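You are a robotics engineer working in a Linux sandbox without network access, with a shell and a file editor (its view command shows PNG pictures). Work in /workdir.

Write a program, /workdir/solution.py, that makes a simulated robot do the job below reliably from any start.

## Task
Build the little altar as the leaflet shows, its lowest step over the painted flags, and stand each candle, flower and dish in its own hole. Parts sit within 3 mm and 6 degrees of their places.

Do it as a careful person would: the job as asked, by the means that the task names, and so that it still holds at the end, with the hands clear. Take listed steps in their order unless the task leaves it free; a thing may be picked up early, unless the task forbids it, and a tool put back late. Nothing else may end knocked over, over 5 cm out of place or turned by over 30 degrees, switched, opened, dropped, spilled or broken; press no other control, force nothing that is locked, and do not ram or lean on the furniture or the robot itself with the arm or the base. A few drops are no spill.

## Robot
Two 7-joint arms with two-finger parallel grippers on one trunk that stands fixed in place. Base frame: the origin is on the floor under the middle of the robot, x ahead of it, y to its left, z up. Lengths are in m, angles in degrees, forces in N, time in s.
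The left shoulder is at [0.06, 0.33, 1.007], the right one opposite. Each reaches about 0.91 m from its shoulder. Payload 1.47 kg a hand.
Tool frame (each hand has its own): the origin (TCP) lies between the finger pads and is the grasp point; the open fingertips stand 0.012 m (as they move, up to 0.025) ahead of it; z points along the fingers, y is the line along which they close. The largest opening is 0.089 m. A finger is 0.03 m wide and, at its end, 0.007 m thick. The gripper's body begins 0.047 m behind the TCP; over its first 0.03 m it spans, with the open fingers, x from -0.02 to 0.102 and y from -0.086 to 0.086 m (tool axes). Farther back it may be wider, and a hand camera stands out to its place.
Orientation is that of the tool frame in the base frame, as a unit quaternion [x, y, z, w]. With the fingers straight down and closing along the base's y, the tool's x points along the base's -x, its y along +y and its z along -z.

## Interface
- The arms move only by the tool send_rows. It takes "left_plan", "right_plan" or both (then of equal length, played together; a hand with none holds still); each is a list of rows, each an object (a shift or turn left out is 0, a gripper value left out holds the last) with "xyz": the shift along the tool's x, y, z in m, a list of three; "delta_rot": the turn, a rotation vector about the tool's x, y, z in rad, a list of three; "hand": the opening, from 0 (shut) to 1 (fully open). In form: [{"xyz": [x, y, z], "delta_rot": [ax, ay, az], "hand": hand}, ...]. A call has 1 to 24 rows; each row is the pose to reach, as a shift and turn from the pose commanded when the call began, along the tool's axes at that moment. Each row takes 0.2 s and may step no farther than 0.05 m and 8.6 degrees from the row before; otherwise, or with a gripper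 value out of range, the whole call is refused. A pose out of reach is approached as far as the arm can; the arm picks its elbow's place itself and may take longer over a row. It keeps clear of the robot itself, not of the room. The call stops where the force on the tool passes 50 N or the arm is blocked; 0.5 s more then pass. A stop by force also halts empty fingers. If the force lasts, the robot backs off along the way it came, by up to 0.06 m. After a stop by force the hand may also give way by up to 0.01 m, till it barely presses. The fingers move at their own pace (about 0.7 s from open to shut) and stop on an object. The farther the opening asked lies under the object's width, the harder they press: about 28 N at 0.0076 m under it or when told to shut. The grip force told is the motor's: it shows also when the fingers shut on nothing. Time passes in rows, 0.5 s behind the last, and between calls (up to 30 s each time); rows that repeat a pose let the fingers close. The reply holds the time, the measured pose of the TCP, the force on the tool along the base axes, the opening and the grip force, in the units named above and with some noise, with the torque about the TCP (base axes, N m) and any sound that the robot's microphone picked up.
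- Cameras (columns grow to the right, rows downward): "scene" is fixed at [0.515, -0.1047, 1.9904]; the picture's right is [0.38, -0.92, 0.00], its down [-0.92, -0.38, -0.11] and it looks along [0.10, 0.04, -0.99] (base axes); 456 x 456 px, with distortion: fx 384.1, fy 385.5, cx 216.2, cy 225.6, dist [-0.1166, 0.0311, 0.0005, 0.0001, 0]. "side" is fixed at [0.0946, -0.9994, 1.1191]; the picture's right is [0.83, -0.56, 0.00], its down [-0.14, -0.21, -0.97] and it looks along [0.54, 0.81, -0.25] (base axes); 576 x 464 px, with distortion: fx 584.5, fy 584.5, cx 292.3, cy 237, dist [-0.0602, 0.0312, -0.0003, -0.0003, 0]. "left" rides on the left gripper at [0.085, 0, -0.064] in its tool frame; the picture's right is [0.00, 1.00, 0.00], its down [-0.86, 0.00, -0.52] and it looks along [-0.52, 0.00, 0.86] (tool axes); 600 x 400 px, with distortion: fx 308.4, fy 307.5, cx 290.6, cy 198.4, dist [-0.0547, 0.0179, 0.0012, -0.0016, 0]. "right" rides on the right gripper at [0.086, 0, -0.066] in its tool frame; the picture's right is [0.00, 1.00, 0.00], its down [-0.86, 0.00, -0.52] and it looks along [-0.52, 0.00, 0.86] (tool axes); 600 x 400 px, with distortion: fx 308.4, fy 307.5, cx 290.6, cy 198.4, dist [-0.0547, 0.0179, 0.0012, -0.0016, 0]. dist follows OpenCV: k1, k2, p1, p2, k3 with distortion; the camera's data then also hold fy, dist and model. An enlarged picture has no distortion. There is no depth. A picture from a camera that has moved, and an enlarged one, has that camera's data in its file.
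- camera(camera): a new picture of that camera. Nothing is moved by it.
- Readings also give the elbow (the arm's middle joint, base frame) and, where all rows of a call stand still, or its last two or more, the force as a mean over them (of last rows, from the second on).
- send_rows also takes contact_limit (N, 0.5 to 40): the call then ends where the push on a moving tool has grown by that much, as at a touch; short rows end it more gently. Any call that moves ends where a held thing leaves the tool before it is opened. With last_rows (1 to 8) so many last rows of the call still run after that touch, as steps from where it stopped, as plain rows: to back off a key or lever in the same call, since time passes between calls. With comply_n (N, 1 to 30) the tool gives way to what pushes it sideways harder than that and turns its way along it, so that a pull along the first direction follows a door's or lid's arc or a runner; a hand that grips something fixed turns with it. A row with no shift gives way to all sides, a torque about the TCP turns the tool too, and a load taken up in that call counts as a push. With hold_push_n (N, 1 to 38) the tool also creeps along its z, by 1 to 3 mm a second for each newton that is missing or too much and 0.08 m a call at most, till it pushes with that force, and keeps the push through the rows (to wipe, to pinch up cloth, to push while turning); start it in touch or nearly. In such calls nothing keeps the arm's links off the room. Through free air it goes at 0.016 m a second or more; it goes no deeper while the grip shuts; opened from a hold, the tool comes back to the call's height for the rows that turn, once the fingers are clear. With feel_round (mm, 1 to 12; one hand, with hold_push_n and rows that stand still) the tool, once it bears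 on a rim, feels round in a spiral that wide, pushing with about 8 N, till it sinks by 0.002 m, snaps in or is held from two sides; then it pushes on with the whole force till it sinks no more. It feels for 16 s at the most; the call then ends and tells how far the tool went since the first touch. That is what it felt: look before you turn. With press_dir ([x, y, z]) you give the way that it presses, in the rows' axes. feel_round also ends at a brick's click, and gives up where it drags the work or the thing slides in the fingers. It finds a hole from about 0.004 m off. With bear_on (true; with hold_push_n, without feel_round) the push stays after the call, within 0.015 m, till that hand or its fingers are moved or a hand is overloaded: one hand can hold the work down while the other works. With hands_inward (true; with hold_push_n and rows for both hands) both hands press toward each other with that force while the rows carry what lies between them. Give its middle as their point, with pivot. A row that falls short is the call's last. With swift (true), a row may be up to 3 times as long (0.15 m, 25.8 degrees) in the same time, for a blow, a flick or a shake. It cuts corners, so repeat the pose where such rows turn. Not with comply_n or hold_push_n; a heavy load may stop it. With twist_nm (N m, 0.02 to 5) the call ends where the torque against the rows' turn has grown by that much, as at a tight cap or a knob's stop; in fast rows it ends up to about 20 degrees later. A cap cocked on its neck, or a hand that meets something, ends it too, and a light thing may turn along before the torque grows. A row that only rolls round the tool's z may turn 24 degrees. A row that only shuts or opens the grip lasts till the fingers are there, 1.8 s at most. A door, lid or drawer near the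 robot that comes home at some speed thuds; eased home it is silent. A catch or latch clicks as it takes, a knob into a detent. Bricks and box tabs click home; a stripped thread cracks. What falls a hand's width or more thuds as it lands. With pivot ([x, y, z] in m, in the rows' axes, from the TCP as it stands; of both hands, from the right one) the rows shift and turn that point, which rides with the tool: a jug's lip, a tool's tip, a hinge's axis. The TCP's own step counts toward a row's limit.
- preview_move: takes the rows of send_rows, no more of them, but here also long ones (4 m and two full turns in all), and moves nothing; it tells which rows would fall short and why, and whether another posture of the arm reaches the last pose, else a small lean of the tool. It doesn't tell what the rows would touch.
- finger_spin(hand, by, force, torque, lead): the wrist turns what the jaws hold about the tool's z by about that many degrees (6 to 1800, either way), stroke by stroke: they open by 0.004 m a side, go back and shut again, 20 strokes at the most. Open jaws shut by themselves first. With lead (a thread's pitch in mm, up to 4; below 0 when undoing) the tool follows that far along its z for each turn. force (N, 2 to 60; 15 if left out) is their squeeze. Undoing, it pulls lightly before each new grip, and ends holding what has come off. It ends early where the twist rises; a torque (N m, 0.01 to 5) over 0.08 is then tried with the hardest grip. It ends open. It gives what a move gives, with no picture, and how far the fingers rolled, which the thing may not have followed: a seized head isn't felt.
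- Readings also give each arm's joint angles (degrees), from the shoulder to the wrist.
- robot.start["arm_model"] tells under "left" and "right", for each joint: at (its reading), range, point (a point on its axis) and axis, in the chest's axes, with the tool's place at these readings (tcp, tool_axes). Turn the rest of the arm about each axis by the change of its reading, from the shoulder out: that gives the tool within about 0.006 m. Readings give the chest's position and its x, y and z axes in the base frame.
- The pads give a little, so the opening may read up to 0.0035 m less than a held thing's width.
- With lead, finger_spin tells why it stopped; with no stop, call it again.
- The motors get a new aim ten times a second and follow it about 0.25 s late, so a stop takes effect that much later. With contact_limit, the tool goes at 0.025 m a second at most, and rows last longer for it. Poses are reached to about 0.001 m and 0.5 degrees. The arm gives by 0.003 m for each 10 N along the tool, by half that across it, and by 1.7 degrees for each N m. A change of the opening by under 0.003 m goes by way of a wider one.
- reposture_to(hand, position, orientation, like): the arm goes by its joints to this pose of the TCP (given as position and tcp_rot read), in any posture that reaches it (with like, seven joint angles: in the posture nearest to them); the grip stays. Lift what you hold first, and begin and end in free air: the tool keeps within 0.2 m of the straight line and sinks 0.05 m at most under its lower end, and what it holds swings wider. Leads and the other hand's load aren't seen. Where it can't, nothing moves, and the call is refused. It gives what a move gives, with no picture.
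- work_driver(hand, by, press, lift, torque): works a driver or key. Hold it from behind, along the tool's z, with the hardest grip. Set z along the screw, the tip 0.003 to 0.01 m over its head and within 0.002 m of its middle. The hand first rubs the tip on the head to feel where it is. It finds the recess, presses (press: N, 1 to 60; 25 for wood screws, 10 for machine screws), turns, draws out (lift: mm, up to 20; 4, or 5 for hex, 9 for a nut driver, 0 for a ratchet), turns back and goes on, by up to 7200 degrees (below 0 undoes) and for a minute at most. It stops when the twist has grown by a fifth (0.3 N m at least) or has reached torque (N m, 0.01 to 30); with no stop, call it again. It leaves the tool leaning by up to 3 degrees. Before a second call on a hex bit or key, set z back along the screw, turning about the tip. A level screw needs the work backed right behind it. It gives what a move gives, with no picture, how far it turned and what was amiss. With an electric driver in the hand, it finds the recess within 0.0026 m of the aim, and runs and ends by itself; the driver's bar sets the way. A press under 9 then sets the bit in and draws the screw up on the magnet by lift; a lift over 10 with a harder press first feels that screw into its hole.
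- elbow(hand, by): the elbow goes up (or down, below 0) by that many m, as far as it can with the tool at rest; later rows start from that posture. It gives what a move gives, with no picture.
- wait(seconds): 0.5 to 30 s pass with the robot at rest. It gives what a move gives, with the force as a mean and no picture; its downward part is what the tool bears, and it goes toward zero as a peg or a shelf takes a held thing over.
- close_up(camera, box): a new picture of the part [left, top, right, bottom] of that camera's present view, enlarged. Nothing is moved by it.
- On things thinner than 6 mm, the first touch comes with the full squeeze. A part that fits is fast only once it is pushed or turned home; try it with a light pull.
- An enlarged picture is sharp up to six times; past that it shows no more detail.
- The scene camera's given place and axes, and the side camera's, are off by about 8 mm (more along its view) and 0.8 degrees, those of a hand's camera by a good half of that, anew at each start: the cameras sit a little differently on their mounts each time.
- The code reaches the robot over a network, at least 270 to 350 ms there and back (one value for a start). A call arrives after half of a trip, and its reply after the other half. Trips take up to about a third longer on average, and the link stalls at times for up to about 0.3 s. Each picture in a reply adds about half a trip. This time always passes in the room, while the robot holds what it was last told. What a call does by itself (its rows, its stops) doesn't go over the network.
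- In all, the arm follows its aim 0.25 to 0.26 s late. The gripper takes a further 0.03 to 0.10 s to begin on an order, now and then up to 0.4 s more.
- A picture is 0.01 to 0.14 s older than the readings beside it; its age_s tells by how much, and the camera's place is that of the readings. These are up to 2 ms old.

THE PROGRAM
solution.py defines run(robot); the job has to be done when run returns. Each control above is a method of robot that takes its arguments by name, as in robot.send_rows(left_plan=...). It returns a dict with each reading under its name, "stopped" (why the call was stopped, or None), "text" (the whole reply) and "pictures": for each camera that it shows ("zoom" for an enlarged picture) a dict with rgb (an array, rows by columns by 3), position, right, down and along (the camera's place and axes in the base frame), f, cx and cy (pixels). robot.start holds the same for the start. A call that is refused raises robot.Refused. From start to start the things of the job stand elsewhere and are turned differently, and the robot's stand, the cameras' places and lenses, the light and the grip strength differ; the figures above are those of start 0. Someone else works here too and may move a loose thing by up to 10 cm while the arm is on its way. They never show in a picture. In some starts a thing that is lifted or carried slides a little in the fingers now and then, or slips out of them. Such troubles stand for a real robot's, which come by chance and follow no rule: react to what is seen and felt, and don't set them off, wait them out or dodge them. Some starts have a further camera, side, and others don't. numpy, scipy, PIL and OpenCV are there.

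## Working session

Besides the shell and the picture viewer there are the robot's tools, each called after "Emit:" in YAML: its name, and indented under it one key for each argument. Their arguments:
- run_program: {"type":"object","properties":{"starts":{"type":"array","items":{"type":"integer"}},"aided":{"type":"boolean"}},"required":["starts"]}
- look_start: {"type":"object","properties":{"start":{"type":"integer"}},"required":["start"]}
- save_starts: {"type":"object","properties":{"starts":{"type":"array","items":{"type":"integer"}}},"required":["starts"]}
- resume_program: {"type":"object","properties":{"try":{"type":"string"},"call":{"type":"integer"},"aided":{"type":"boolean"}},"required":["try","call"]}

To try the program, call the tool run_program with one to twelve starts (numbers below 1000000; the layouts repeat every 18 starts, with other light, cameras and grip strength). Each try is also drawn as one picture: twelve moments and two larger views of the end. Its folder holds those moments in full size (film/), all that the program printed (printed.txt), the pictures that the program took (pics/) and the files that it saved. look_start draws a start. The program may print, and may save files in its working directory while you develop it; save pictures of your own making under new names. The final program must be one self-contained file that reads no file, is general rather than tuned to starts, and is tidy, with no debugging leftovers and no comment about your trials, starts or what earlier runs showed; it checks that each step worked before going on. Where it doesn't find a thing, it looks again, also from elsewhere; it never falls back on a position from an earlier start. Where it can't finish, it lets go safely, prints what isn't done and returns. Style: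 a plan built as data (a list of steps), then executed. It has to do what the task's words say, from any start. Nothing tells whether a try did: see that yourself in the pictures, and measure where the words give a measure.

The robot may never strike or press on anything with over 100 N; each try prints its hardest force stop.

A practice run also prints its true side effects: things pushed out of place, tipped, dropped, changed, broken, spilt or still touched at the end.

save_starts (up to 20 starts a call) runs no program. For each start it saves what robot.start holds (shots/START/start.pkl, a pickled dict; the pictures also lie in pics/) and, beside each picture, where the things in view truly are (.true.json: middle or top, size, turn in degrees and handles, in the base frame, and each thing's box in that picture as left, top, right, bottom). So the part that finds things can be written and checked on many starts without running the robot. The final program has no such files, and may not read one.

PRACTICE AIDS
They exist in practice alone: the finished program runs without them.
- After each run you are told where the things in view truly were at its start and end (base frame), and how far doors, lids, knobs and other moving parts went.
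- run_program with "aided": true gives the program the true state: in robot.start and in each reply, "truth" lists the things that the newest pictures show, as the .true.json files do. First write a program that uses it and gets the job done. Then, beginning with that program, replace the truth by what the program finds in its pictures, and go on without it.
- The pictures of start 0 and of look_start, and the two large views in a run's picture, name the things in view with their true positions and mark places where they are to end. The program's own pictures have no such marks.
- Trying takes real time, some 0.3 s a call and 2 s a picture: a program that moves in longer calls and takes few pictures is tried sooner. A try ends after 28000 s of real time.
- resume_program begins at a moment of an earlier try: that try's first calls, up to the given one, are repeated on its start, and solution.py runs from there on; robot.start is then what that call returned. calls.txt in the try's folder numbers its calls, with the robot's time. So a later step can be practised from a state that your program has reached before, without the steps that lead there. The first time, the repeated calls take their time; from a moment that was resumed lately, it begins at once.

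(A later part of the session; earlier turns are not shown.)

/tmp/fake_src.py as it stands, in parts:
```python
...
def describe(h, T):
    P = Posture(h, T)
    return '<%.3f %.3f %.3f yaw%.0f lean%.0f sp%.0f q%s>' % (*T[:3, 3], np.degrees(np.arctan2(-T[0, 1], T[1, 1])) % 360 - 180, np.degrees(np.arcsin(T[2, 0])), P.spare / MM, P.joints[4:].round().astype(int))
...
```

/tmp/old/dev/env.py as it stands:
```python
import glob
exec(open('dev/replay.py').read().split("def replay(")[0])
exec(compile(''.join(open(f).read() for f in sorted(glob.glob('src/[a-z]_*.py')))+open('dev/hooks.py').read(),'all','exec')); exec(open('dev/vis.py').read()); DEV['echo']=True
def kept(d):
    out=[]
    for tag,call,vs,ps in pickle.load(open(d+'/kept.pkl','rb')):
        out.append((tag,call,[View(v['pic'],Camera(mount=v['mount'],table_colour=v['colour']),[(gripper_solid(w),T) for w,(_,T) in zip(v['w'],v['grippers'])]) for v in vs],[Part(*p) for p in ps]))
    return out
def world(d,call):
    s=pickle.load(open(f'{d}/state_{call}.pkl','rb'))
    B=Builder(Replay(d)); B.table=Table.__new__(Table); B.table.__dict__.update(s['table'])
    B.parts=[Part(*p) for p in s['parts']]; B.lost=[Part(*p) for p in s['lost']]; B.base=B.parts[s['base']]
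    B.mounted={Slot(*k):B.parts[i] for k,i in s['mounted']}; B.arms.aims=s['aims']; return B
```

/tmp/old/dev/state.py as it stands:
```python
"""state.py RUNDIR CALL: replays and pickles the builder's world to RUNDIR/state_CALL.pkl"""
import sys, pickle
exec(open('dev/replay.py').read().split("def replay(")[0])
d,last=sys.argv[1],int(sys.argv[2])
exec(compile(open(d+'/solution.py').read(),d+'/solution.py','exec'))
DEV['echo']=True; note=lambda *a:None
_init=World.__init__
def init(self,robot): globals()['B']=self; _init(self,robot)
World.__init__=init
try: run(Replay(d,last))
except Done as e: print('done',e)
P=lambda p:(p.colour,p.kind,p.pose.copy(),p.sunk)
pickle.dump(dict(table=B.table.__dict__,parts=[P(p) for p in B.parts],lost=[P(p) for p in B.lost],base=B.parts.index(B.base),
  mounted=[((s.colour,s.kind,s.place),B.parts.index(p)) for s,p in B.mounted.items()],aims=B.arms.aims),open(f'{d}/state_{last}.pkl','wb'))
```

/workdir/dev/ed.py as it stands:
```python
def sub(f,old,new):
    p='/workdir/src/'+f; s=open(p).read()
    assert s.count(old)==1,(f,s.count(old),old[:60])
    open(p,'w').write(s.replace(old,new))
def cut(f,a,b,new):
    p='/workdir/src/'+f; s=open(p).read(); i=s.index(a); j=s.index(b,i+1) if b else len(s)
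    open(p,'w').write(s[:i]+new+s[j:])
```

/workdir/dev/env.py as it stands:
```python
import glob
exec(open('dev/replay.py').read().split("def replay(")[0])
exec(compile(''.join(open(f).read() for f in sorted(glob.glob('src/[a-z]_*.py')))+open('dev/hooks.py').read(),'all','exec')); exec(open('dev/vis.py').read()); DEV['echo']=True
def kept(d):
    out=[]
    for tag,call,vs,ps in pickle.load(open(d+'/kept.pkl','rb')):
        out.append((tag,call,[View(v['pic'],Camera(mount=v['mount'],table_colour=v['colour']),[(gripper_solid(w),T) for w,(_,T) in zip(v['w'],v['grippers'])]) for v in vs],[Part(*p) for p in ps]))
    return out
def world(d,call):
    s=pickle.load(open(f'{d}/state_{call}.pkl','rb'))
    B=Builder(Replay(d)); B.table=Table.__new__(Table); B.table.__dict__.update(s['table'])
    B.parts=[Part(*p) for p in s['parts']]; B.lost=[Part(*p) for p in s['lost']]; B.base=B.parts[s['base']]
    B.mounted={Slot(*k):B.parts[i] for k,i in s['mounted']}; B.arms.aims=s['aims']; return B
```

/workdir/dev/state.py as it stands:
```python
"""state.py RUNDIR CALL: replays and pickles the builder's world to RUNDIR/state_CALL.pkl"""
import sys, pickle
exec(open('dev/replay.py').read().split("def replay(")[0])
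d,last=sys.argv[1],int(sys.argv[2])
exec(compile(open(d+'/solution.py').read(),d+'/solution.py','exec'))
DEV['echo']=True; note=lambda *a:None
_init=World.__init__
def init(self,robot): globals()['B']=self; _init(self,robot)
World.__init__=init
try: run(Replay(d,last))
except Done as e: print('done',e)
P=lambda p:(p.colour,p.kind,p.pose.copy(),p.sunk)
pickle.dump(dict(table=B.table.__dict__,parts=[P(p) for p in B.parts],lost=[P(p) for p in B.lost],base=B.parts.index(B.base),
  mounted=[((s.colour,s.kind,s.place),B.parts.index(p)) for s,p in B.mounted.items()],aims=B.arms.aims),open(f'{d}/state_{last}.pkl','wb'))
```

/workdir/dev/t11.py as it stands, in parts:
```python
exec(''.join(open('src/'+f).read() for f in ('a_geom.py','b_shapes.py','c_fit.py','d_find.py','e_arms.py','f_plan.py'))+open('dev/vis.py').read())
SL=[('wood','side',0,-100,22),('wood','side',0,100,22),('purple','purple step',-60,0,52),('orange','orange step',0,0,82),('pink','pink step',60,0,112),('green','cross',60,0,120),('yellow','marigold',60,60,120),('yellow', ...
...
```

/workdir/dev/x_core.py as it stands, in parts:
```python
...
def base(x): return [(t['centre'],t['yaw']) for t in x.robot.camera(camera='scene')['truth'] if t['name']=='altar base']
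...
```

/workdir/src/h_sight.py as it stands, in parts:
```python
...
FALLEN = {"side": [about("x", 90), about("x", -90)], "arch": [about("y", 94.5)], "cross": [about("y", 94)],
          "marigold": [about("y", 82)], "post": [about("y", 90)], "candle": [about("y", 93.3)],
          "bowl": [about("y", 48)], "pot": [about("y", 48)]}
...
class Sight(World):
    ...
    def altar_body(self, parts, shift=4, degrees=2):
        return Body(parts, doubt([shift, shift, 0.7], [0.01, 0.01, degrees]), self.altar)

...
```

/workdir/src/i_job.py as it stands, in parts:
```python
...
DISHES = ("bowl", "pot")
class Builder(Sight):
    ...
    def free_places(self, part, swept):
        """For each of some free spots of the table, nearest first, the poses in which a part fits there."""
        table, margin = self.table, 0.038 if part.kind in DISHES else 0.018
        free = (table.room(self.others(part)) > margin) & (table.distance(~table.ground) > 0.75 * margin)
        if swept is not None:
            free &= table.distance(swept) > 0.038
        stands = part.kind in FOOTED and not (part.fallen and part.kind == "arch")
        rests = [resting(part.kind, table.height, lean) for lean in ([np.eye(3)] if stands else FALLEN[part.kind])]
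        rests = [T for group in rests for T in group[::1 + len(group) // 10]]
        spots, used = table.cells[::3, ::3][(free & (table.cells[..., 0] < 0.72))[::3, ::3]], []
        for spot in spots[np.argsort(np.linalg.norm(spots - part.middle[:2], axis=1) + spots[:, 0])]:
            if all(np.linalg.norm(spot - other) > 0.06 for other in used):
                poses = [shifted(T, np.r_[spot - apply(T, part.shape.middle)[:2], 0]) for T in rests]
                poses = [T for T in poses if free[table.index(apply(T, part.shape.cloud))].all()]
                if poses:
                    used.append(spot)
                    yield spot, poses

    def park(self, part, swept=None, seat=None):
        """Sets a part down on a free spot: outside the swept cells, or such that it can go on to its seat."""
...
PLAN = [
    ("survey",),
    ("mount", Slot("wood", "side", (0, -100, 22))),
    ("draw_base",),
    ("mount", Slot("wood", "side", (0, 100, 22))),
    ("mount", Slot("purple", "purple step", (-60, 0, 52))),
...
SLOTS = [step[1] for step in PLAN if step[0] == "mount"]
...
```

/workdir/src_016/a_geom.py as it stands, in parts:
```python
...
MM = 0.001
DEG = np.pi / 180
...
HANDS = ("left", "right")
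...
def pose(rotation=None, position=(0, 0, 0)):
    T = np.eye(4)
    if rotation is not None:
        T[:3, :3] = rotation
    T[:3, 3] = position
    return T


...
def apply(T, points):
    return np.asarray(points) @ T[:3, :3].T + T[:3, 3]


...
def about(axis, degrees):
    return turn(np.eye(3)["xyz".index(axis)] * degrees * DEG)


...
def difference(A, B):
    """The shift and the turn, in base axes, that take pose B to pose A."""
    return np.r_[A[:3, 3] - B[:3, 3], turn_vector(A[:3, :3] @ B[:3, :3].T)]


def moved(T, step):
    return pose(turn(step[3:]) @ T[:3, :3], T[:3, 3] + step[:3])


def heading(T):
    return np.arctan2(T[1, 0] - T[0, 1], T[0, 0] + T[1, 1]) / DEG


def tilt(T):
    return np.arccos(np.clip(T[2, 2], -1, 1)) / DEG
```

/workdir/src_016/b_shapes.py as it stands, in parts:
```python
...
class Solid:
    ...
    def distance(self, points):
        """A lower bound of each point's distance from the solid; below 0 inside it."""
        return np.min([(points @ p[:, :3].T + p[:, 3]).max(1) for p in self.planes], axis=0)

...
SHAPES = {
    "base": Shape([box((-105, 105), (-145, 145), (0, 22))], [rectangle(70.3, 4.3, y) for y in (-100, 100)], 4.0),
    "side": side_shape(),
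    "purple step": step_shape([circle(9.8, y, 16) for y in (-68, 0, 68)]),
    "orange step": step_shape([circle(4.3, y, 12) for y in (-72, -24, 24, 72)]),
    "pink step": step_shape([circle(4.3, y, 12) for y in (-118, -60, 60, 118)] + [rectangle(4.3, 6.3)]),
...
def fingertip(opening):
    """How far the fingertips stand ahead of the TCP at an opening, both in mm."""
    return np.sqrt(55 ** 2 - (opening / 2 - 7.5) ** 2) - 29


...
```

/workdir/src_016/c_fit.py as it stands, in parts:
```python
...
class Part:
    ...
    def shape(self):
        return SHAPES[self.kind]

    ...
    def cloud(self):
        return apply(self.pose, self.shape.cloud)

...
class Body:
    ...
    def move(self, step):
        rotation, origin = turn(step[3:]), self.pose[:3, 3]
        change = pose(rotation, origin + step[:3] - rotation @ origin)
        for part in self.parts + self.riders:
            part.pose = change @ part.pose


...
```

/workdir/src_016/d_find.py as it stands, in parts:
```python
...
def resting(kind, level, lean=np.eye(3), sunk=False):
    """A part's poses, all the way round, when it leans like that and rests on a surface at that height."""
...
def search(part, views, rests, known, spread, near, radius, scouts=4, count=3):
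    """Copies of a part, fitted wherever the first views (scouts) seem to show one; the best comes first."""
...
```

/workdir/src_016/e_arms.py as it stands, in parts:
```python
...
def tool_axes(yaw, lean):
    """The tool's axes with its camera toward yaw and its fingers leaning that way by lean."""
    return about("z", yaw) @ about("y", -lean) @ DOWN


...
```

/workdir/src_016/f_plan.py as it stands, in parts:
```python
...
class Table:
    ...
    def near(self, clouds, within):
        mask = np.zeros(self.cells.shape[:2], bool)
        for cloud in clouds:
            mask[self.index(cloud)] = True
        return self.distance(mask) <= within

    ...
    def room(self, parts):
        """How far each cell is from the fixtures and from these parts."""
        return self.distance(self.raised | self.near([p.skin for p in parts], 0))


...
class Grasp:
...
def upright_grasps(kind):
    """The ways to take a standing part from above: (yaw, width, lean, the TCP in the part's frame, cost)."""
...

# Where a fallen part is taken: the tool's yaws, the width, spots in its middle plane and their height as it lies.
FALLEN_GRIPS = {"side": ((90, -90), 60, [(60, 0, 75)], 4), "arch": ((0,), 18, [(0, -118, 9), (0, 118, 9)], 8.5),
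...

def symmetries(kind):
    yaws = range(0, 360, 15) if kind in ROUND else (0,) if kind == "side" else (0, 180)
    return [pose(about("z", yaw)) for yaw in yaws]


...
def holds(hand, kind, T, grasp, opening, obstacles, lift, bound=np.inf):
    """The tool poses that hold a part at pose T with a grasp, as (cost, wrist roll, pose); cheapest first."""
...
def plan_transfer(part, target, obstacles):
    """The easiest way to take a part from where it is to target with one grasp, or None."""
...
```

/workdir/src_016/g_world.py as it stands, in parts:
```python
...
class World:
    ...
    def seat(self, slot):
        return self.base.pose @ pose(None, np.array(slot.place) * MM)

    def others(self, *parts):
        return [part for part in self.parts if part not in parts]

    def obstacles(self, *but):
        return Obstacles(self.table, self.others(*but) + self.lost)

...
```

Emit:
resume_program:
  try: "016_start132"
  call: 53

```text
start 132: the program ran to its end; ended at 554 s after 157 calls; force stops 0; side effects: none; picture: runs/018_start132/film.png
truly, at the start (base frame, m): altar base middle [0.796, -0.059, 0.751], turned -74.0 degrees; stepped side middle [0.845, -0.272, 0.8], turned -90.0 degrees; stepped side middle [0.845, -0.328, 0.8], turned -90.0 degrees; altar step middle [0.755, 0.159, 0.756], turned 0.0 degrees; altar step middle [0.74, 0.347, 0.756], turned 0.0 degrees; altar step middle [0.778, 0.248, 0.756], turned -4.0 degrees; wooden cross middle [0.695, -0.32, 0.799], turned -90.0 degrees; arch post middle [0.645, -0.27, 0.791], turned -90.0 degrees; potted marigold middle [0.695, -0.27, 0.772], turned -90.0 degrees; altar candle middle [0.645, -0.32, 0.773], turned -90.0 degrees; altar candle middle [0.595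, -0.32, 0.773], turned -90.0 degrees; gourd bowl middle [0.593, 0.06, 0.753], turned -71.0 degrees; arch post middle [0.645, -0.37, 0.791], turned -90.0 degrees; potted marigold middle [0.695, -0.37, 0.772], turned -90.0 degrees; altar candle middle [0.595, -0.27, 0.773], turned -90.0 degrees; altar candle middle [0.595, -0.37, 0.773], turned -90.0 degrees
truly, at the end (base frame, m): altar base middle [0.796, -0.059, 0.751], turned -74.0 degrees; stepped side middle [0.847, -0.227, 0.764], turned -85.0 degrees; stepped side middle [0.824, -0.155, 0.802], turned -74.0 degrees; altar step middle [0.755, 0.159, 0.756], turned 0.0 degrees; altar step middle [0.74, 0.347, 0.756], turned 0.0 degrees; altar step middle [0.778, 0.248, 0.756], turned -4.0 degrees; wooden cross middle [0.695, -0.32, 0.799], turned -90.0 degrees; arch post middle [0.645, -0.27, 0.791], turned -90.0 degrees; potted marigold middle [0.695, -0.27, 0.772], turned -90.0 degrees; altar candle middle [0.645, -0.32, 0.773], turned -90.0 degrees; altar candle middle [0.595, -0.32, 0.773], turned -90.0 degrees; gourd bowl middle [0.567, 0.232, 0.753], turned -58.0 degrees; arch post middle [0.645, -0.37, 0.791], turned -90.0 degrees; potted marigold middle [0.695, -0.37, 0.772], turned -90.0 degrees; altar candle middle [0.595, -0.27, 0.773], turned -90.0 degrees; altar candle middle [0.595, -0.37, 0.773], turned -90.0 degrees
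Stopped, because the wood side can't be brought to a better place. Not done:
   draw_base
   mount wood side at (0, 100, 22)
```

```bash
cd /workdir && export OMP_NUM_THREADS=1; sed -n 24,90p runs/018_start132/log.txt | sed 's/array//g; s/  */ /g' | cut -c1-170
```

```text
[44 p13 88s c39] take side right 2.4 <0.853 -0.273 0.823 yaw-0 lean30 sp43 q[-5 27 8]> <0.832 -0.153 0.825 yaw16 lean30 sp46 q[ 4 27 -7]>
[47 p14 123s c39] refit side 0.91 (0.1 -0.1 -0.0|0.0 0.0 -0.0)
[50 p14 131s c39] grip 0.008 [0.2, 0.8, 0.1] (-0.3 0.0 0.2|0.2 -0.1 0.1)
[54 p14 166s c39] TROUBLE the wood side slipped out of the fingers 
[68 p18 193s c41] settled 0.11 (1.7 7.1 -38.3|-0.8 -7.4 0.3)
[68 p18 193s c47] seek wood side 0 0.761 [((0.24), ([ 0.828, -0.281, 0.786])), ((0.19), ([ 0.906, -0.265, 0.795]))]
[68 p18 193s c54] seek wood side 90 0.745 [((0.54), ([ 0.847, -0.228, 0.764]))]
[68 p18 193s c61] seek wood side 90 0.745 [((0.94), ([ 0.847, -0.228, 0.764]))]
[68 p18 193s c61] take side right 2.4 <0.853 -0.329 0.823 yaw0 lean30 sp45 q[ 0 27 0]> <0.832 -0.153 0.825 yaw16 lean30 sp46 q[ 4 27 -7]>
[71 p19 222s c61] refit side 0.93 (0.2 0.0 -0.2|0.0 0.0 -0.1)
[74 p19 230s c61] grip 0.0078 [0.2, 0.2, 0.7] (0.6 -0.1 0.3|0.1 0.1 -0.2)
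[79 p19 245s c62] watch ('right', 'left') <0.716 0.028 0.935 yaw120 lean-32 sp84 q[ 32 41 120]>
[82 p21 246s c62] trial 0.76 173 (0.0 0.0 0.1|0.1 -0.2 -0.0)
[82 p21 246s c62] trial 0.28 -180 (-10.6 -3.1 -8.2|-3.1 10.6 0.0)
[82 p21 246s c62] trial 0.76 173 (0.0 0.0 0.1|0.1 -0.2 -0.0)
[82 p21 246s c62] trial 0.26 -177 (14.5 4.3 -16.5|3.6 -12.0 -0.0)
[82 p21 246s c62] gauge 0.89 (-0.7 -0.2 0.1|0.1 -0.2 -0.0) 0.85 (-0.6 1.2 0.0|0.0 0.0 0.0)
[84 p21 254s c62] gap (-0.3 -0.4 0.1|0.0 -0.5 0.1) [0.0, -0.3, 0.9] stopped in row 19 (right hand): the force on the tool changed by as much as was asked; the commanded p
[89 p23 260s c62] misfit 0.91 (-0.6 -0.1 0.5|0.0 -0.0 -0.0) wood side
[89 p23 260s c62] == draw_base
[89 p23 260s c62] goal [ 0.624 -0.06 0.741] (-172.4 -1.4 0.4|0.0 -0.0 -16.2)
[89 p23 260s c64] park bowl [ 0.568 -0.524 0.747] 0.0
[89 p23 260s c64] take bowl right 0.1 <0.591 -0.140 0.773 yaw56 lean0 sp161 q[ 0 42 -37]> <0.568 -0.524 0.774 yaw15 lean0 sp181 q[ 0 39 -36]>
[92 p24 267s c64] refit bowl 0.8 (0.0 -0.1 0.3|-0.0 0.0 -2.1)
[95 p24 274s c64] grip 0.0432 [-0.2, -0.3, 0.6] (-0.1 0.5 0.5|-0.2 0.0 -0.1)
[100 p24 289s c65] gap (0.9 0.2 3.8|0.1 0.0 -0.1) [0.0, 0.8, 0.1] stopped in row 8 (right hand): the force on the tool changed by as much as was asked; the commanded pose
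[101 p24 291s c65] gap (0.7 0.3 3.8|0.1 0.0 -0.2) [-0.3, 0.9, 1.5] stopped in row 5 (right hand): the force on the tool changed by as much as was asked; the commanded pos
[103 p24 294s c66] park bowl [0.568 0.232 0.747] 0.0
[103 p24 294s c66] take bowl left 0.0 <0.593 0.060 0.773 yaw-27 lean0 sp127 q[ 0 46 0]> <0.568 0.232 0.774 yaw-15 lean0 sp207 q[ 0 37 -4]>
[106 p25 302s c66] refit bowl 0.76 (0.6 -0.5 0.5|0.0 0.0 0.9)
[109 p25 309s c66] grip 0.0438 [0.4, 1.2, -1.1] (0.1 -0.3 0.5|0.0 0.1 0.2)
[114 p25 320s c66] gap (0.1 0.4 0.8|-0.1 0.1 0.1) [-0.9, 0.0, 0.3] stopped in row 9 (left hand): the force on the tool changed by as much as was asked; the commanded pose
[116 p25 324s c67] park pot [0.568 0.436 0.747] 0.0
[116 p25 324s c67] take pot left 0.0 <0.565 -0.038 0.773 yaw-29 lean0 sp100 q[ 0 49 7]> <0.568 0.436 0.774 yaw15 lean0 sp206 q[ 0 37 3]>
[119 p26 329s c67] refit pot 0.62 (-0.8 -0.5 -1.2|-0.0 -0.0 -1.0)
[122 p26 335s c67] grip 0.0437 [0.8, 0.0, -0.8] (-0.0 -0.0 0.1|-0.1 -0.1 0.2)
[127 p26 350s c67] gap (1.8 -0.3 -1.6|-0.0 0.2 -0.2) [0.4, -0.6, 0.4] stopped in row 12 (left hand): the force on the tool changed by as much as was asked; the commanded 
[129 p26 354s c68] TROUBLE the wood side can't be brought to a better place 
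[145 p30 389s c69] settled 0.88 (-0.2 -0.0 0.7|-0.1 0.1 0.0)
[145 p30 389s c69] goal [ 0.624 -0.06 0.741] (-172.4 -1.4 0.4|0.0 -0.0 -16.2)
[145 p30 389s c70] TROUBLE the wood side can't be brought to a better place 
[161 p34 429s c72] settled 0.89 (0.2 0.1 -0.3|-0.0 -0.1 -0.0)
[161 p34 429s c72] goal [ 0.624 -0.06 0.741] (-172.4 -1.4 0.4|0.0 -0.0 -16.2)
[161 p34 429s c73] TROUBLE the wood side can't be brought to a better place 
[175 p38 461s c76] settled 0.91 (-0.1 0.0 -0.1|0.0 -0.0 -0.0)
[175 p38 461s c76] goal [ 0.624 -0.06 0.741] (-172.4 -1.4 0.4|0.0 -0.0 -16.2)
[175 p38 461s c77] TROUBLE the wood side can't be brought to a better place 
[192 p42 503s c79] settled 0.91 (-0.3 -0.1 0.5|-0.1 0.1 -0.0)
[192 p42 503s c79] goal [ 0.624 -0.06 0.741] (-172.4 -1.4 0.4|0.0 -0.0 -16.2)
[192 p42 503s c79] TROUBLE the wood side can't be brought to a better place 
[208 p46 542s c82] settled 0.9 (0.2 -0.1 -0.2|0.1 -0.0 0.0)
[208 p46 542s c82] goal [ 0.624 -0.06 0.741] (-172.4 -1.4 0.4|0.0 -0.0 -16.2)
[208 p46 542s c83] TROUBLE the wood side can't be brought to a better place 
```

View /workdir/runs/018_start132/film.png

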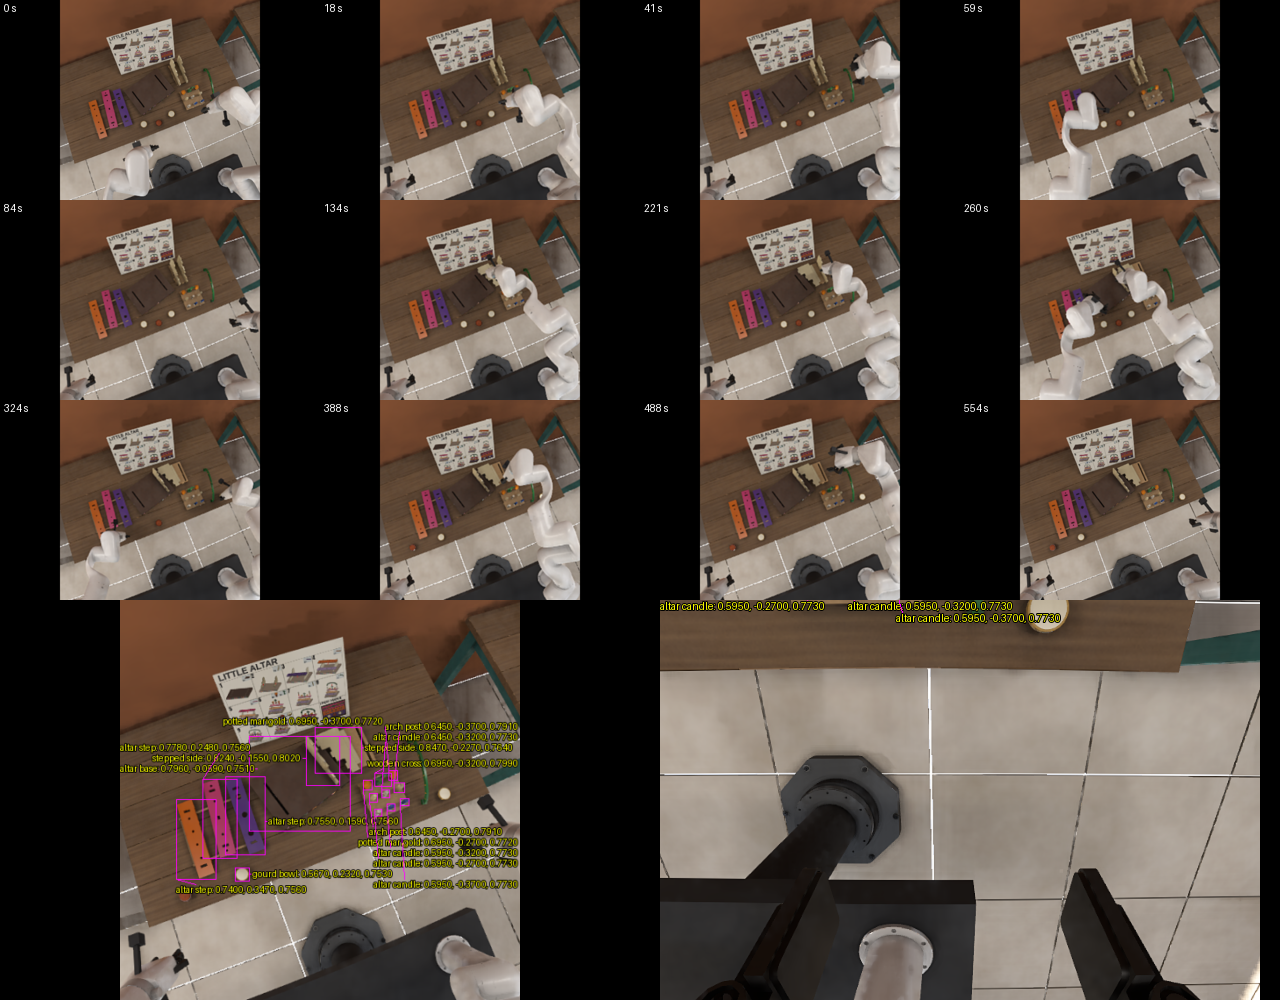

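```bash
cd /workdir && python3 - <<'EOF'
import glob,re
n=0
for f in sorted(glob.glob('runs/01[0-6]_start*/log.txt')+glob.glob('runs/00[7-9]_start*/log.txt')):
    cur=None; out=[]; first=True; n+=1
    for l in open(f):
        if '== ' in l: cur=l.split('== ')[1].strip()
        if ' take ' in l: first=True; lean=re.search(r'lean(-?\d+)',l).group(1)
        m=re.search(r'gauge ([\d.]+) \((\S+) (\S+) (\S+)\|(\S+) (\S+) (\S+)\)',l)
        if m and first:
            first=False; v=[float(x) for x in m.groups()[1:]]
            if v[2]<-2.5 or max(abs(v[3]),abs(v[4]))>4: out.append('%s dz%.0f r%.0f'%(cur[6:].split(' at')[0]+(cur[-9:-5] if 'side' in cur else ''),v[2],max(abs(v[3]),abs(v[4]))))
        if 'slipped' in l: out.append('OUT '+l.split('the ')[1].split(' slipped')[0])
    if out: print(f[5:17],'; '.join(out))
print(n)
EOF
```

```text
010_start0/l wood side-100 dz-6 r0
011_start1/l purple step dz-0 r4
011_start13/ wood side-100 dz-3 r2
011_start3/l green arch dz-3 r0
011_start9/l blue candle dz-12 r13; blue candle dz9 r24
012_start14/ wood side-100 dz-3 r1; wood side 100 dz-6 r2; OUT purple step; purple step dz-4 r0; red pot dz-7 r10
012_start15/ OUT orange step
012_start16/ yellow marigold dz-3 r0; green arch dz-7 r0
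012_start31/ wood side-100 dz-3 r1
012_start7/l pink step dz-7 r2
013_start101 yellow marigold dz-3 r0
013_start103 wood side-100 dz-13 r0; yellow marigold dz-3 r0; green arch dz-4 r2
013_start104 purple step dz-5 r0
013_start106 OUT pink step
013_start108 yellow marigold dz-3 r1
013_start110 OUT purple step; orange step dz-5 r4
013_start111 green arch dz-3 r0
013_start112 wood side 100 dz-11 r1
014_start113 yellow marigold dz-3 r0; green arch dz-5 r2
014_start116 wood side 100 dz-7 r2
014_start117 green arch dz-4 r3
014_start121 green arch dz-3 r3
014_start122 purple step dz-5 r0; green cross dz-4 r0; yellow marigold dz-3 r0
015_start201 OUT pink step
015_start202 OUT pink step
015_start203 OUT pink step
015_start204 OUT pink step
015_start205 OUT purple step
015_start206 OUT purple step
015_start207 OUT wood side
015_start208 OUT orange step
015_start209 OUT orange step; OUT orange step
015_start210 wood side-100 dz-7 r1; OUT orange step; OUT orange step
015_start211 OUT wood side
015_start212 OUT orange step
016_start126 OUT purple step
016_start128 OUT purple step; green cross dz-6 r1
016_start130 pink step dz-6 r4; green arch dz-4 r13
016_start131 yellow marigold dz-4 r1
016_start133 wood side 100 dz-13 r0; green arch dz-4 r1
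016_start207 OUT purple step; pink step dz-4 r3; green cross dz-4 r1; yellow marigold dz-4 r1; yellow marigold dz-3 r0; green arch dz-6 r3
72
```

```bash
cd /workdir && export OMP_NUM_THREADS=1; python3 dev/state.py runs/016_start132 46; ls runs/018_start132/pics | head -50 | tr '\n' ' '; cat dev/vis.py; cat /tmp/p.py
```

```text
done 
079_zoom.json 079_zoom.png 082_zoom.json 082_zoom.png 086_zoom.json 086_zoom.png 089_zoom.json 089_zoom.png 093_zoom.json 093_zoom.png 105_zoom.json 105_zoom.png 106_zoom.json 106_zoom.png 113_zoom.json 113_zoom.png 114_zoom.json 114_zoom.png 117_zoom.json 117_zoom.png 133_zoom.json 133_zoom.png 148_zoom.json 148_zoom.png 167_zoom.json 167_zoom.png 170_zoom.json 170_zoom.png 173_zoom.json 173_zoom.png 177_zoom.json 177_zoom.png 185_zoom.json 185_zoom.png 188_zoom.json 188_zoom.png 191_zoom.json 191_zoom.png 194_zoom.json 194_zoom.png 200_zoom.json 200_zoom.png 203_zoom.json 203_zoom.png 206_zoom.json 206_zoom.png 209_zoom.json 209_zoom.png 217_zoom.json 217_zoom.png import pickle, json, sys, time
sys.path.insert(0,'dev')
import numpy as np, cv2
from util import sheet
np.set_printoptions(precision=2, suppress=True, linewidth=170)
def undist(p):
    if 'dist' not in p: return p
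    K=np.array([[p['f'],0,p['cx']],[0,p['fy'],p['cy']],[0,0,1]]); K2=K.copy(); K2[1,1]=p['f']
    m=cv2.initUndistortRectifyMap(K,np.array(p['dist']),None,K2,p['rgb'].shape[1::-1],cv2.CV_32FC1)
    q=dict(p); q['rgb']=cv2.remap(p['rgb'],m[0],m[1],cv2.INTER_CUBIC,borderMode=cv2.BORDER_REPLICATE); del q['dist']; return q
def load(start,run='009'):
    L=pickle.load(open(f'runs/{run}_start{start}/log.pkl','rb'))
    cams={k:Camera() for k in ('left','right','scene','side')}
    V=[]
    for l in L:
        v=View(undist(l['pic']),cams[l['cam']],[(gripper_solid(l['w'][h]),l['T'][h]) for h in HANDS]); v.name=l['cam']; v.log=l; V.append(v)
    for k,c in cams.items():
        L=[]
        for v in V:
            if v.name!=k: continue
            G=np.stack(np.meshgrid(np.arange(.56,.92,.005),np.arange(-.6,.55,.005),[.74]),-1).reshape(-1,3)
            u=v.project(G)[0]; ok=v.contains(u); ok[ok]=~v.hidden(G[ok],[])
            if ok.any(): L.append(sample(v.rgb,u[ok]))
        if L: c.table_colour=commonest(np.vstack(L))
    return V,cams
def truth_parts(things):
    P=[]
    steps=sorted([t for t in things if t['name']=='altar step'],key=lambda t:t['centre'][1])
    for t in things:
        n=t['name']; c=np.array(t['centre']); R=about('z',t['yaw']+90); lo=t['foot_top_z'][0]
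        if n=='altar base': P.append(Part('brown','base',pose(R,[*c[:2],lo])))
        elif n=='stepped side': P.append(Part('wood','side',pose(R,[*c[:2],lo+.018])))
        elif n=='altar step':
            col=['purple','pink','orange'][steps.index(t)]
            R=R@about('y',t['tilt'])
            P.append(Part(col,col+' step',pose(R,c-R[:,2]*.004)))
        elif n=='wooden cross': P.append(Part('green','cross',pose(R,[*c[:2],lo+.012])))
        elif n=='arch post': P.append(Part('wood','post',pose(R,[*c[:2],lo+.012])))
        elif n=='potted marigold': P.append(Part('yellow','marigold',pose(R,[*c[:2],lo+.012])))
        elif n=='altar candle': P.append(Part('blue' if c[0]<.62 and c[1]<-.3 else 'white','candle',pose(R,[*c[:2],lo+.012])))
        elif n=='gourd bowl': P.append(Part('cream','bowl',pose(R,[*c[:2],lo+.006])))
    return P
def truth(start): return truth_parts(json.load(open(f'shots/{start%18}/pics/000_scene.true.json'))['things'])
def overlay(v,parts,scene=None,up=2,crop=None,gamma=.7,width=.0005):
    im=cv2.resize((255*(v.rgb/255)**gamma).astype(np.uint8),None,fx=up,fy=up,interpolation=cv2.INTER_CUBIC)
    for c in contours([v],parts,scene if scene is not None else parts,.002):
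        g,s=c.match(width)
        for u,n,sc,o in zip(c.pixels,c.normals,s,c.outline):
            col=(0,255,0) if sc>.2 else (255,0,0)
            if not o: col=(0,255,255) if sc>.1 else (0,0,255)
            q=(u+.5)*up-.5
            cv2.circle(im,(int(q[0]*16),int(q[1]*16)),12,col,-1,cv2.LINE_AA,4)
    if crop is not None:
        x0,y0,x1,y1=[int(k*up) for k in crop]; im=im[max(y0,0):y1,max(x0,0):x1]
    return im
import cv2,glob,os,sys,numpy as np
def P(d,i):
    f=sorted(glob.glob(f'/workdir/runs/{d}/pics/*_zoom.png'),key=lambda f:int(os.path.basename(f).split('_')[0]))[i-1]; return cv2.resize(cv2.imread(f),(600,400))
I=[P(*(a.split(':')[0],int(a.split(':')[1]))) for a in sys.argv[1:]]
c=2 if len(I)<=4 else 3
while len(I)%c: I.append(I[0]*0)
im=np.vstack([np.hstack(I[i:i+c]) for i in range(0,len(I),c)])
cv2.imwrite('/workdir/v/a.png',im if c==2 else cv2.resize(im,None,fx=.8,fy=.8,interpolation=cv2.INTER_AREA))
```

```bash
cd /workdir && export OMP_NUM_THREADS=1; cat > /tmp/e.py <<'EOF'
exec(open('dev/ed.py').read())
cut('f_plan.py','# Where a fallen part is taken','def symmetries','''# Where a fallen part is taken: the tool's yaws, the width, a spot in its middle plane, that spot's height
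# as it lies, and how far the hand's way of coming is pitched from the part's top toward its back.
FALLEN_GRIPS = {"side": [((90, -90), 60, (60, 0, 75), 4, 0), ((90, -90), 56, (-59, 0, 10), 4, -90)],
                "arch": [((0,), 18, (0, y, 9), 8.5, 0) for y in (-118, 118)],
                "cross": [((0,), 12, (0, 0, 42), 7.5, 0)], "marigold": [((0,), 30, (0, 0, 32), 14, 0)],
                "post": [((0,), 16, (0, 0, 45), 8, 0)], "candle": [((0,), 14, (0, 0, 31), 7.8, 0)]}


def fallen_grasps(kind):
    """The same for a part that lies: aslant, to stand it up, or from straight above, to lay it elsewhere."""
    for yaws, width, spot, height, pitch in FALLEN_GRIPS[kind]:
        frame = pose(about("y", pitch), np.array(spot) * MM)
        for yaw, lean, clear in itertools.product(yaws, (-36, -45, -54, -65, -78, -90), (1.8, 3.5)):
            sine, cosine = -np.sin(lean * DEG), np.cos(lean * DEG)
            back = fingertip(width + 3) * sine + 15 * cosine + clear - height
            point = about("z", yaw) @ [back, 0, 11 * cosine]
            yield Grasp(frame @ leaning(yaw, lean, point), width * MM, clear)
            if lean < -60:
                yield Grasp(frame @ leaning(yaw + 180, -lean, point), width * MM, clear + 1)


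def leaning(yaw, lean, point):
    return pose(tool_axes(yaw, lean), np.array(point) * MM)


def grasps(part):
    if part.fallen and part.kind in FALLEN_GRIPS:
        found = fallen_grasps(part.kind)
    else:
        found = (Grasp(leaning(yaw, lean, point), width * MM, cost + (lean / 25) ** 2)
                 for yaw, width, lean, point, cost in upright_grasps(part.kind))
    return sorted(found, key=lambda grasp: grasp.cost)


''')
EOF
python3 /tmp/e.py; cat > /tmp/t.py <<'EOF'
exec(open('dev/env.py').read())
import time
def tryit(B,part,slot):
    ob=B.obstacles(part); t=time.time()
    n=0
    for g in grasps(part):
        for hand in HANDS:
            h=holds(hand,part.kind,part.pose,g,g.wide,ob,0.04)
            if h: n+=1; print('   pick',hand,round(g.width/MM),round(g.cost+h[0][0],1),describe(hand,h[0][2])) if n<7 else None
    print('  picks',n,'direct',plan_transfer(part,B.seat(slot),ob) is not None)
    B.pick_up=lambda part,target:print('  PICK',round(plan_transfer(part,target(),ob).cost,1)); B.set_down=lambda T:None
    try: B.park(part,seat=B.seat(slot))
    except Trouble as e: print('  ',e)
    print('  %.0fs'%(time.time()-t))
B=world('runs/016_start132',46); sides=sorted([p for p in B.parts if p.kind=='side'],key=lambda p:-p.pose[1,3])
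R=about('z',5)@about('x',-90); sides[0].pose=pose(R,np.array([.847,-.228,.764])-R@SHAPES['side'].middle); sides[0].sunk=False
sides[1].pose=B.seat(SLOTS[0]); B.mounted[SLOTS[0]]=sides[1]
print('base far'); B0=copy.deepcopy(B.parts); tryit(B,sides[0],SLOTS[1])
B.parts=[p for p in B.parts+B.lost if p.kind not in DISHES]; B.lost=[]
B.altar_body([B.base]).move(difference(B.base_goal,B.base.pose)); print('base near'); tryit(B,sides[0],SLOTS[1])
for d in ('runs/015_start207','runs/015_start211'):
    B=world(d,138); part=[p for p in B.parts+B.lost if p.kind=='side' and p not in B.altar][0]
    print(d,part.middle,tilt(part.pose),heading(part.pose),B.base.pose[:3,3]); tryit(B,part,SLOTS[1])
EOF
python3 /tmp/t.py
```

```text
base far
   pick right 56 5.9 <0.786 -0.263 0.788 yaw5 lean25 sp92 q[ 0 21  0]>
   pick right 56 2.8 <0.789 -0.263 0.786 yaw5 lean12 sp43 q[ 0 46  0]>
   pick right 56 7.1 <0.786 -0.263 0.789 yaw5 lean25 sp92 q[ 0 21  0]>
   pick right 56 4.5 <0.789 -0.263 0.788 yaw5 lean12 sp43 q[ 0 47  0]>
  picks 4 direct False
   the wood side can't be brought to a better place
  2s
base near
   pick right 56 5.2 <0.786 -0.263 0.788 yaw5 lean25 sp92 q[ 0 21  0]>
   pick right 56 1.8 <0.789 -0.263 0.786 yaw5 lean12 sp43 q[ 0 46  0]>
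   pick right 56 6.4 <0.786 -0.263 0.789 yaw5 lean25 sp92 q[ 0 21  0]>
   pick right 56 3.5 <0.789 -0.263 0.788 yaw5 lean12 sp43 q[ 0 47  0]>
  picks 4 direct False
   the wood side can't be brought to a better place
  1s
runs/015_start207 [ 0.75 -0.14  0.76] 72.487810357912 71.40257611962272 [ 0.63 -0.06  0.74]
   pick left 60 5.9 <0.731 -0.073 0.794 yaw-19 lean36 sp64 q[-28  15  41]>
   pick right 60 4.4 <0.731 -0.073 0.794 yaw-19 lean36 sp92 q[-54  30  88]>
   pick left 60 3.2 <0.732 -0.073 0.795 yaw-19 lean27 sp43 q[-12  29  23]>
   pick right 60 3.6 <0.732 -0.073 0.795 yaw-19 lean27 sp80 q[-34  34  69]>
   pick left 60 5.6 <0.733 -0.074 0.795 yaw-19 lean18 sp12 q[-6 49 16]>
   pick right 60 4.0 <0.733 -0.074 0.795 yaw-19 lean18 sp60 q[-18  43  54]>
  picks 16 direct True
   the wood side can't be brought to a better place
  1s
runs/015_start211 [ 0.81 -0.17  0.75] 91.60968963246128 90.92651221162932 [ 0.63 -0.06  0.74]
  picks 0 direct FalseTraceback (most recent call last):
  File "/tmp/t.py", line 23, in <module>
    print(d,part.middle,tilt(part.pose),heading(part.pose),B.base.pose[:3,3]); tryit(B,part,SLOTS[1])
                                                                               ~~~~~^^^^^^^^^^^^^^^^^
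  File "/tmp/t.py", line 12, in tryit
    try: B.park(part,seat=B.seat(slot))
         ~~~~~~^^^^^^^^^^^^^^^^^^^^^^^^
  File "all", line 1726, in park
  File "all", line 1211, in lose
ValueError: list.remove(x): x not in list
```

```bash
cd /workdir && export OMP_NUM_THREADS=1; cat > /tmp/t2.py <<'EOF'
exec(open('dev/env.py').read())
B=world('runs/016_start132',46); sides=sorted([p for p in B.parts if p.kind=='side'],key=lambda p:-p.pose[1,3])
R=about('z',5)@about('x',-90); sides[0].pose=pose(R,np.array([.847,-.228,.764])-R@SHAPES['side'].middle); sides[0].sunk=False
sides[1].pose=B.seat(SLOTS[0]); B.mounted[SLOTS[0]]=sides[1]; part=sides[0]
t=B.table; im=np.zeros(t.ground.shape+(3,),np.uint8); im[t.ground]=(90,90,90); im[(t.room(B.others(part))>.018)&(t.distance(~t.ground)>.0135)]=(0,140,0); im[t.raised]=(0,0,255); im[t.near([p.skin for p in B.parts],0)]=(255,255,255)
for x in (.5,.6,.7,.8,.9): im[int((x-.4)/.004),::4]=(0,255,255)
for y in np.arange(-.6,.7,.2): im[::4,int((y+.8)/.004)]=(0,255,255)
cv2.imwrite('v/a.png',cv2.resize(im[::-1,::-1],None,fx=3,fy=3,interpolation=cv2.INTER_NEAREST))
ob=B.obstacles(part)
for spot,poses in itertools.islice(B.free_places(part,None),12):
    print(spot,[(round(heading(T@pose(about('x',90*np.sign(-T[2,1]))))),int(np.sign(T[2,1])),bool(plan_transfer(part,T,ob)),bool(plan_transfer(replace(part,pose=T),B.seat(SLOTS[1]),ob))) for T in poses])
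EOF
python3 /tmp/t2.py
```

```text
[ 0.62 -0.54] [(-180, 1, False, False)]
[ 0.68 -0.55] [(-180, 1, False, False)]
[ 0.63 -0.6 ] [(-180, 1, False, False), (-180, -1, False, False), (145, -1, False, False)]
[ 0.69 -0.61] [(-180, 1, False, False), (23, 1, False, False), (-180, -1, False, False), (145, -1, False, False)]
[0.62 0.42] [(-180, -1, False, False)]
[0.6  0.48] [(23, -1, False, False)]
[0.68 0.44] [(23, 1, False, False)]
[0.66 0.5 ] [(-180, 1, False, True), (-139, 1, False, True), (-18, 1, False, True), (-180, -1, False, False), (-58, -1, False, False), (-18, -1, False, False)]
```

View /workdir/v/a.png

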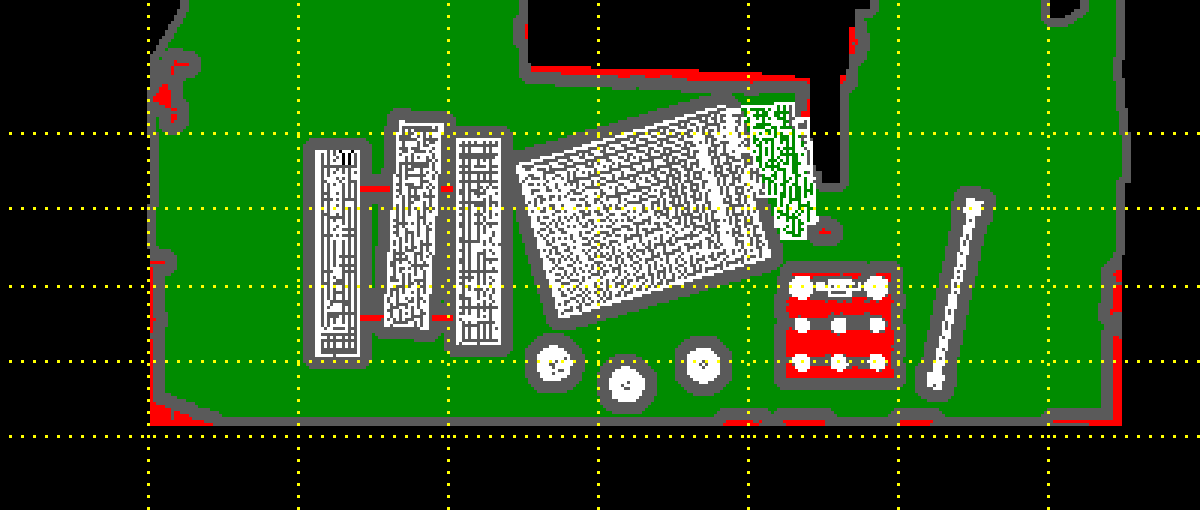

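```bash
cd /workdir && export OMP_NUM_THREADS=1; cat > /tmp/e.py <<'EOF'
exec(open('dev/ed.py').read())
sub('i_job.py','''        """For each of some free spots of the table, nearest first, the poses in which a part fits there."""
        table, margin = self.table, 0.038 if part.kind in DISHES else 0.018
        free = (table.room(self.others(part)) > margin) & (table.distance(~table.ground) > 0.75 * margin)
        if swept is not None:
            free &= table.distance(swept) > 0.038
''','''        """For each of some free spots, nearest first, the poses in which a part fits there."""
        table, margin = self.table, 0.038 if part.kind in DISHES else 0.018
        free = (table.room(self.others(part)) > margin) & (table.distance(~table.ground) > 0.75 * margin)
        level = table.height
        if swept is not None:
            free &= table.distance(swept) > 0.038
        elif part.kind == "side":      # it is laid on the base, where both hands can stand it up
            free = table.near([self.base.skin], 8 * MM) & (table.room(self.others(part, self.base)) > margin)
            level = self.base.cloud[:, 2].max()
''')
sub('i_job.py','''        rests = [resting(part.kind, table.height, lean) for lean in ([np.eye(3)] if stands else FALLEN[part.kind])]
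        rests = [T for group in rests for T in group[::1 + len(group) // 10]]
''','''        rests = [resting(part.kind, level, lean) for lean in ([np.eye(3)] if stands else FALLEN[part.kind])]
        rests = [T for group in rests for T in group[::1 + len(group) // (10 if stands else 30)]]
''')
EOF
python3 /tmp/e.py; cat > /tmp/t.py <<'EOF'
exec(open('dev/env.py').read())
import time
def tryit(B,part,slot,swept=None):
    ob=B.obstacles(part); t=time.time(); B.lose=lambda p:None
    n=sum(bool(holds(hand,part.kind,part.pose,g,g.wide,ob,0.04)) for g in grasps(part) for hand in HANDS)
    print('  picks',n,'direct',plan_transfer(part,B.seat(slot),ob) is not None)
    def pick(part,target):
        for p in (plan_transfer(part,target(),ob),plan_transfer(replace(part,pose=target()),B.seat(slot),ob)):
            if p: print('  PLAN',p.hand,round(p.cost,1),round(p.grasp.width/MM),describe(p.hand,p.pick),describe(p.hand,p.place))
    B.pick_up=pick; B.set_down=lambda T:None
    try: B.park(part,swept,None if swept is not None else B.seat(slot))
    except Trouble as e: print('  ',e)
    print('  %.0fs'%(time.time()-t))
for face,mid in ((-90,[.847,-.228,.764]),(90,[.847,-.21,.764]),(90,[.847,-.39,.744]),(-90,[.83,-.08,.766])):
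    B=world('runs/016_start132',46); sides=sorted([p for p in B.parts if p.kind=='side'],key=lambda p:-p.pose[1,3])
    R=about('z',5)@about('x',face); sides[0].pose=pose(R,np.array(mid)-R@SHAPES['side'].middle); sides[0].sunk=False
    sides[1].pose=B.seat(SLOTS[0]); B.mounted[SLOTS[0]]=sides[1]
    error=difference(B.base_goal,B.base.pose); track=[moved(B.base.pose, share * error) for share in np.linspace(0, 1, 12)]
    swept=B.table.near([apply(T, B.base.shape.skin) for T in track], 4 * MM)
    print(face,mid,'base far'); tryit(B,sides[0],SLOTS[1],swept)
    B.parts=[p for p in B.parts+B.lost if p.kind not in DISHES]; B.lost=[]
    B.altar_body([B.base]).move(difference(B.base_goal,B.base.pose)); print('base near'); tryit(B,sides[0],SLOTS[1])
for d in ('runs/015_start207','runs/015_start211'):
    B=world(d,138); part=[p for p in B.parts+B.lost if p.kind=='side' and p not in B.altar][0]
    print(d,part.middle,tilt(part.pose),heading(part.pose),B.base.pose[:3,3]); tryit(B,part,SLOTS[1])
EOF
python3 /tmp/t.py
```

```text
-90 [0.847, -0.228, 0.764] base far
  picks 4 direct False
[0 p0 0s c6] park side [ 0.67 -0.64  0.74] 2.535211267605632
  PLAN right 3.5 56 <0.789 -0.263 0.786 yaw5 lean12 sp43 q[ 0 46  0]> <0.604 -0.629 0.766 yaw3 lean12 sp145 q[ 13  31 -43]>
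  6s
base near
  picks 4 direct False
   the wood side can't be brought to a better place
  5s
90 [0.847, -0.21, 0.764] base far
  picks 3 direct False
[0 p0 0s c13] park side [ 0.65 -0.56  0.74] 17.74647887323945
  PLAN right 9.3 56 <0.783 -0.185 0.788 yaw5 lean12 sp37 q[-2 48  8]> <0.596 -0.586 0.768 yaw18 lean12 sp164 q[ 16  31 -59]>
  2s
base near
  picks 2 direct False
[0 p0 0s c18] park side [ 0.61 -0.04  0.77] -88.73239436619718
  PLAN right 11.9 56 <0.783 -0.185 0.786 yaw5 lean12 sp37 q[-2 48  8]> <0.597 0.018 0.788 yaw-89 lean12 sp55 q[-11  66 130]>
  PLAN left 12.0 60 <0.528 -0.105 0.790 yaw1 lean36 sp153 q[-63  30 105]> <0.684 0.063 0.844 yaw90 lean-54 sp84 q[64 62 61]>
  6s
90 [0.847, -0.39, 0.744] base far
  picks 2 direct False
[0 p0 0s c20] park side [ 0.65 -0.56  0.74] 17.74647887323945
  PLAN right 2.7 56 <0.783 -0.365 0.766 yaw5 lean12 sp50 q[  2  43 -10]> <0.596 -0.586 0.766 yaw18 lean12 sp164 q[ 16  31 -59]>
  1s
base near
  picks 2 direct False
[0 p0 0s c26] park side [ 0.61 -0.04  0.77] -88.73239436619718
  PLAN right 7.5 56 <0.783 -0.365 0.766 yaw5 lean12 sp50 q[  2  43 -10]> <0.597 0.018 0.788 yaw-89 lean12 sp55 q[-11  66 130]>
  PLAN left 12.0 60 <0.528 -0.105 0.790 yaw1 lean36 sp153 q[-63  30 105]> <0.684 0.063 0.844 yaw90 lean-54 sp84 q[64 62 61]>
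  6s
-90 [0.83, -0.08, 0.766] base far
  picks 6 direct False
[0 p0 0s c33] park side [ 0.67 -0.64  0.74] 2.535211267605632
  PLAN right 10.9 56 <0.772 -0.115 0.788 yaw5 lean12 sp30 q[-3 50 14]> <0.604 -0.629 0.766 yaw3 lean12 sp145 q[ 13  31 -43]>
  8s
base near
  picks 2 direct False
[0 p0 0s c41] park side [ 0.64 -0.04  0.77] 63.38028169014087
  PLAN right 11.9 56 <0.772 -0.115 0.790 yaw5 lean12 sp30 q[-3 50 14]> <0.603 -0.088 0.790 yaw63 lean12 sp167 q[ 15  33 -53]>
  PLAN right 8.9 60 <0.594 0.052 0.790 yaw-27 lean36 sp109 q[-51  45 108]> <0.684 0.017 0.844 yaw-90 lean-54 sp70 q[67 58 65]>
  8s
runs/015_start207 [ 0.75 -0.14  0.76] 72.487810357912 71.40257611962272 [ 0.63 -0.06  0.74]
  picks 16 direct True
[0 p0 0s c56] park side [ 0.68 -0.07  0.77] 48.16901408450707
  PLAN right 9.2 60 <0.735 -0.074 0.794 yaw-19 lean7 sp27 q[-6 59 43]> <0.662 0.027 0.788 yaw-42 lean25 sp46 q[-30  57  95]>
  PLAN right 8.9 60 <0.661 0.028 0.789 yaw-42 lean36 sp48 q[-43  59 106]> <0.688 0.016 0.843 yaw-91 lean-54 sp68 q[67 57 66]>
  15s
runs/015_start211 [ 0.81 -0.17  0.75] 91.60968963246128 90.92651221162932 [ 0.63 -0.06  0.74]
  picks 0 direct False
   the wood side can't be brought to a better place
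  3s
```

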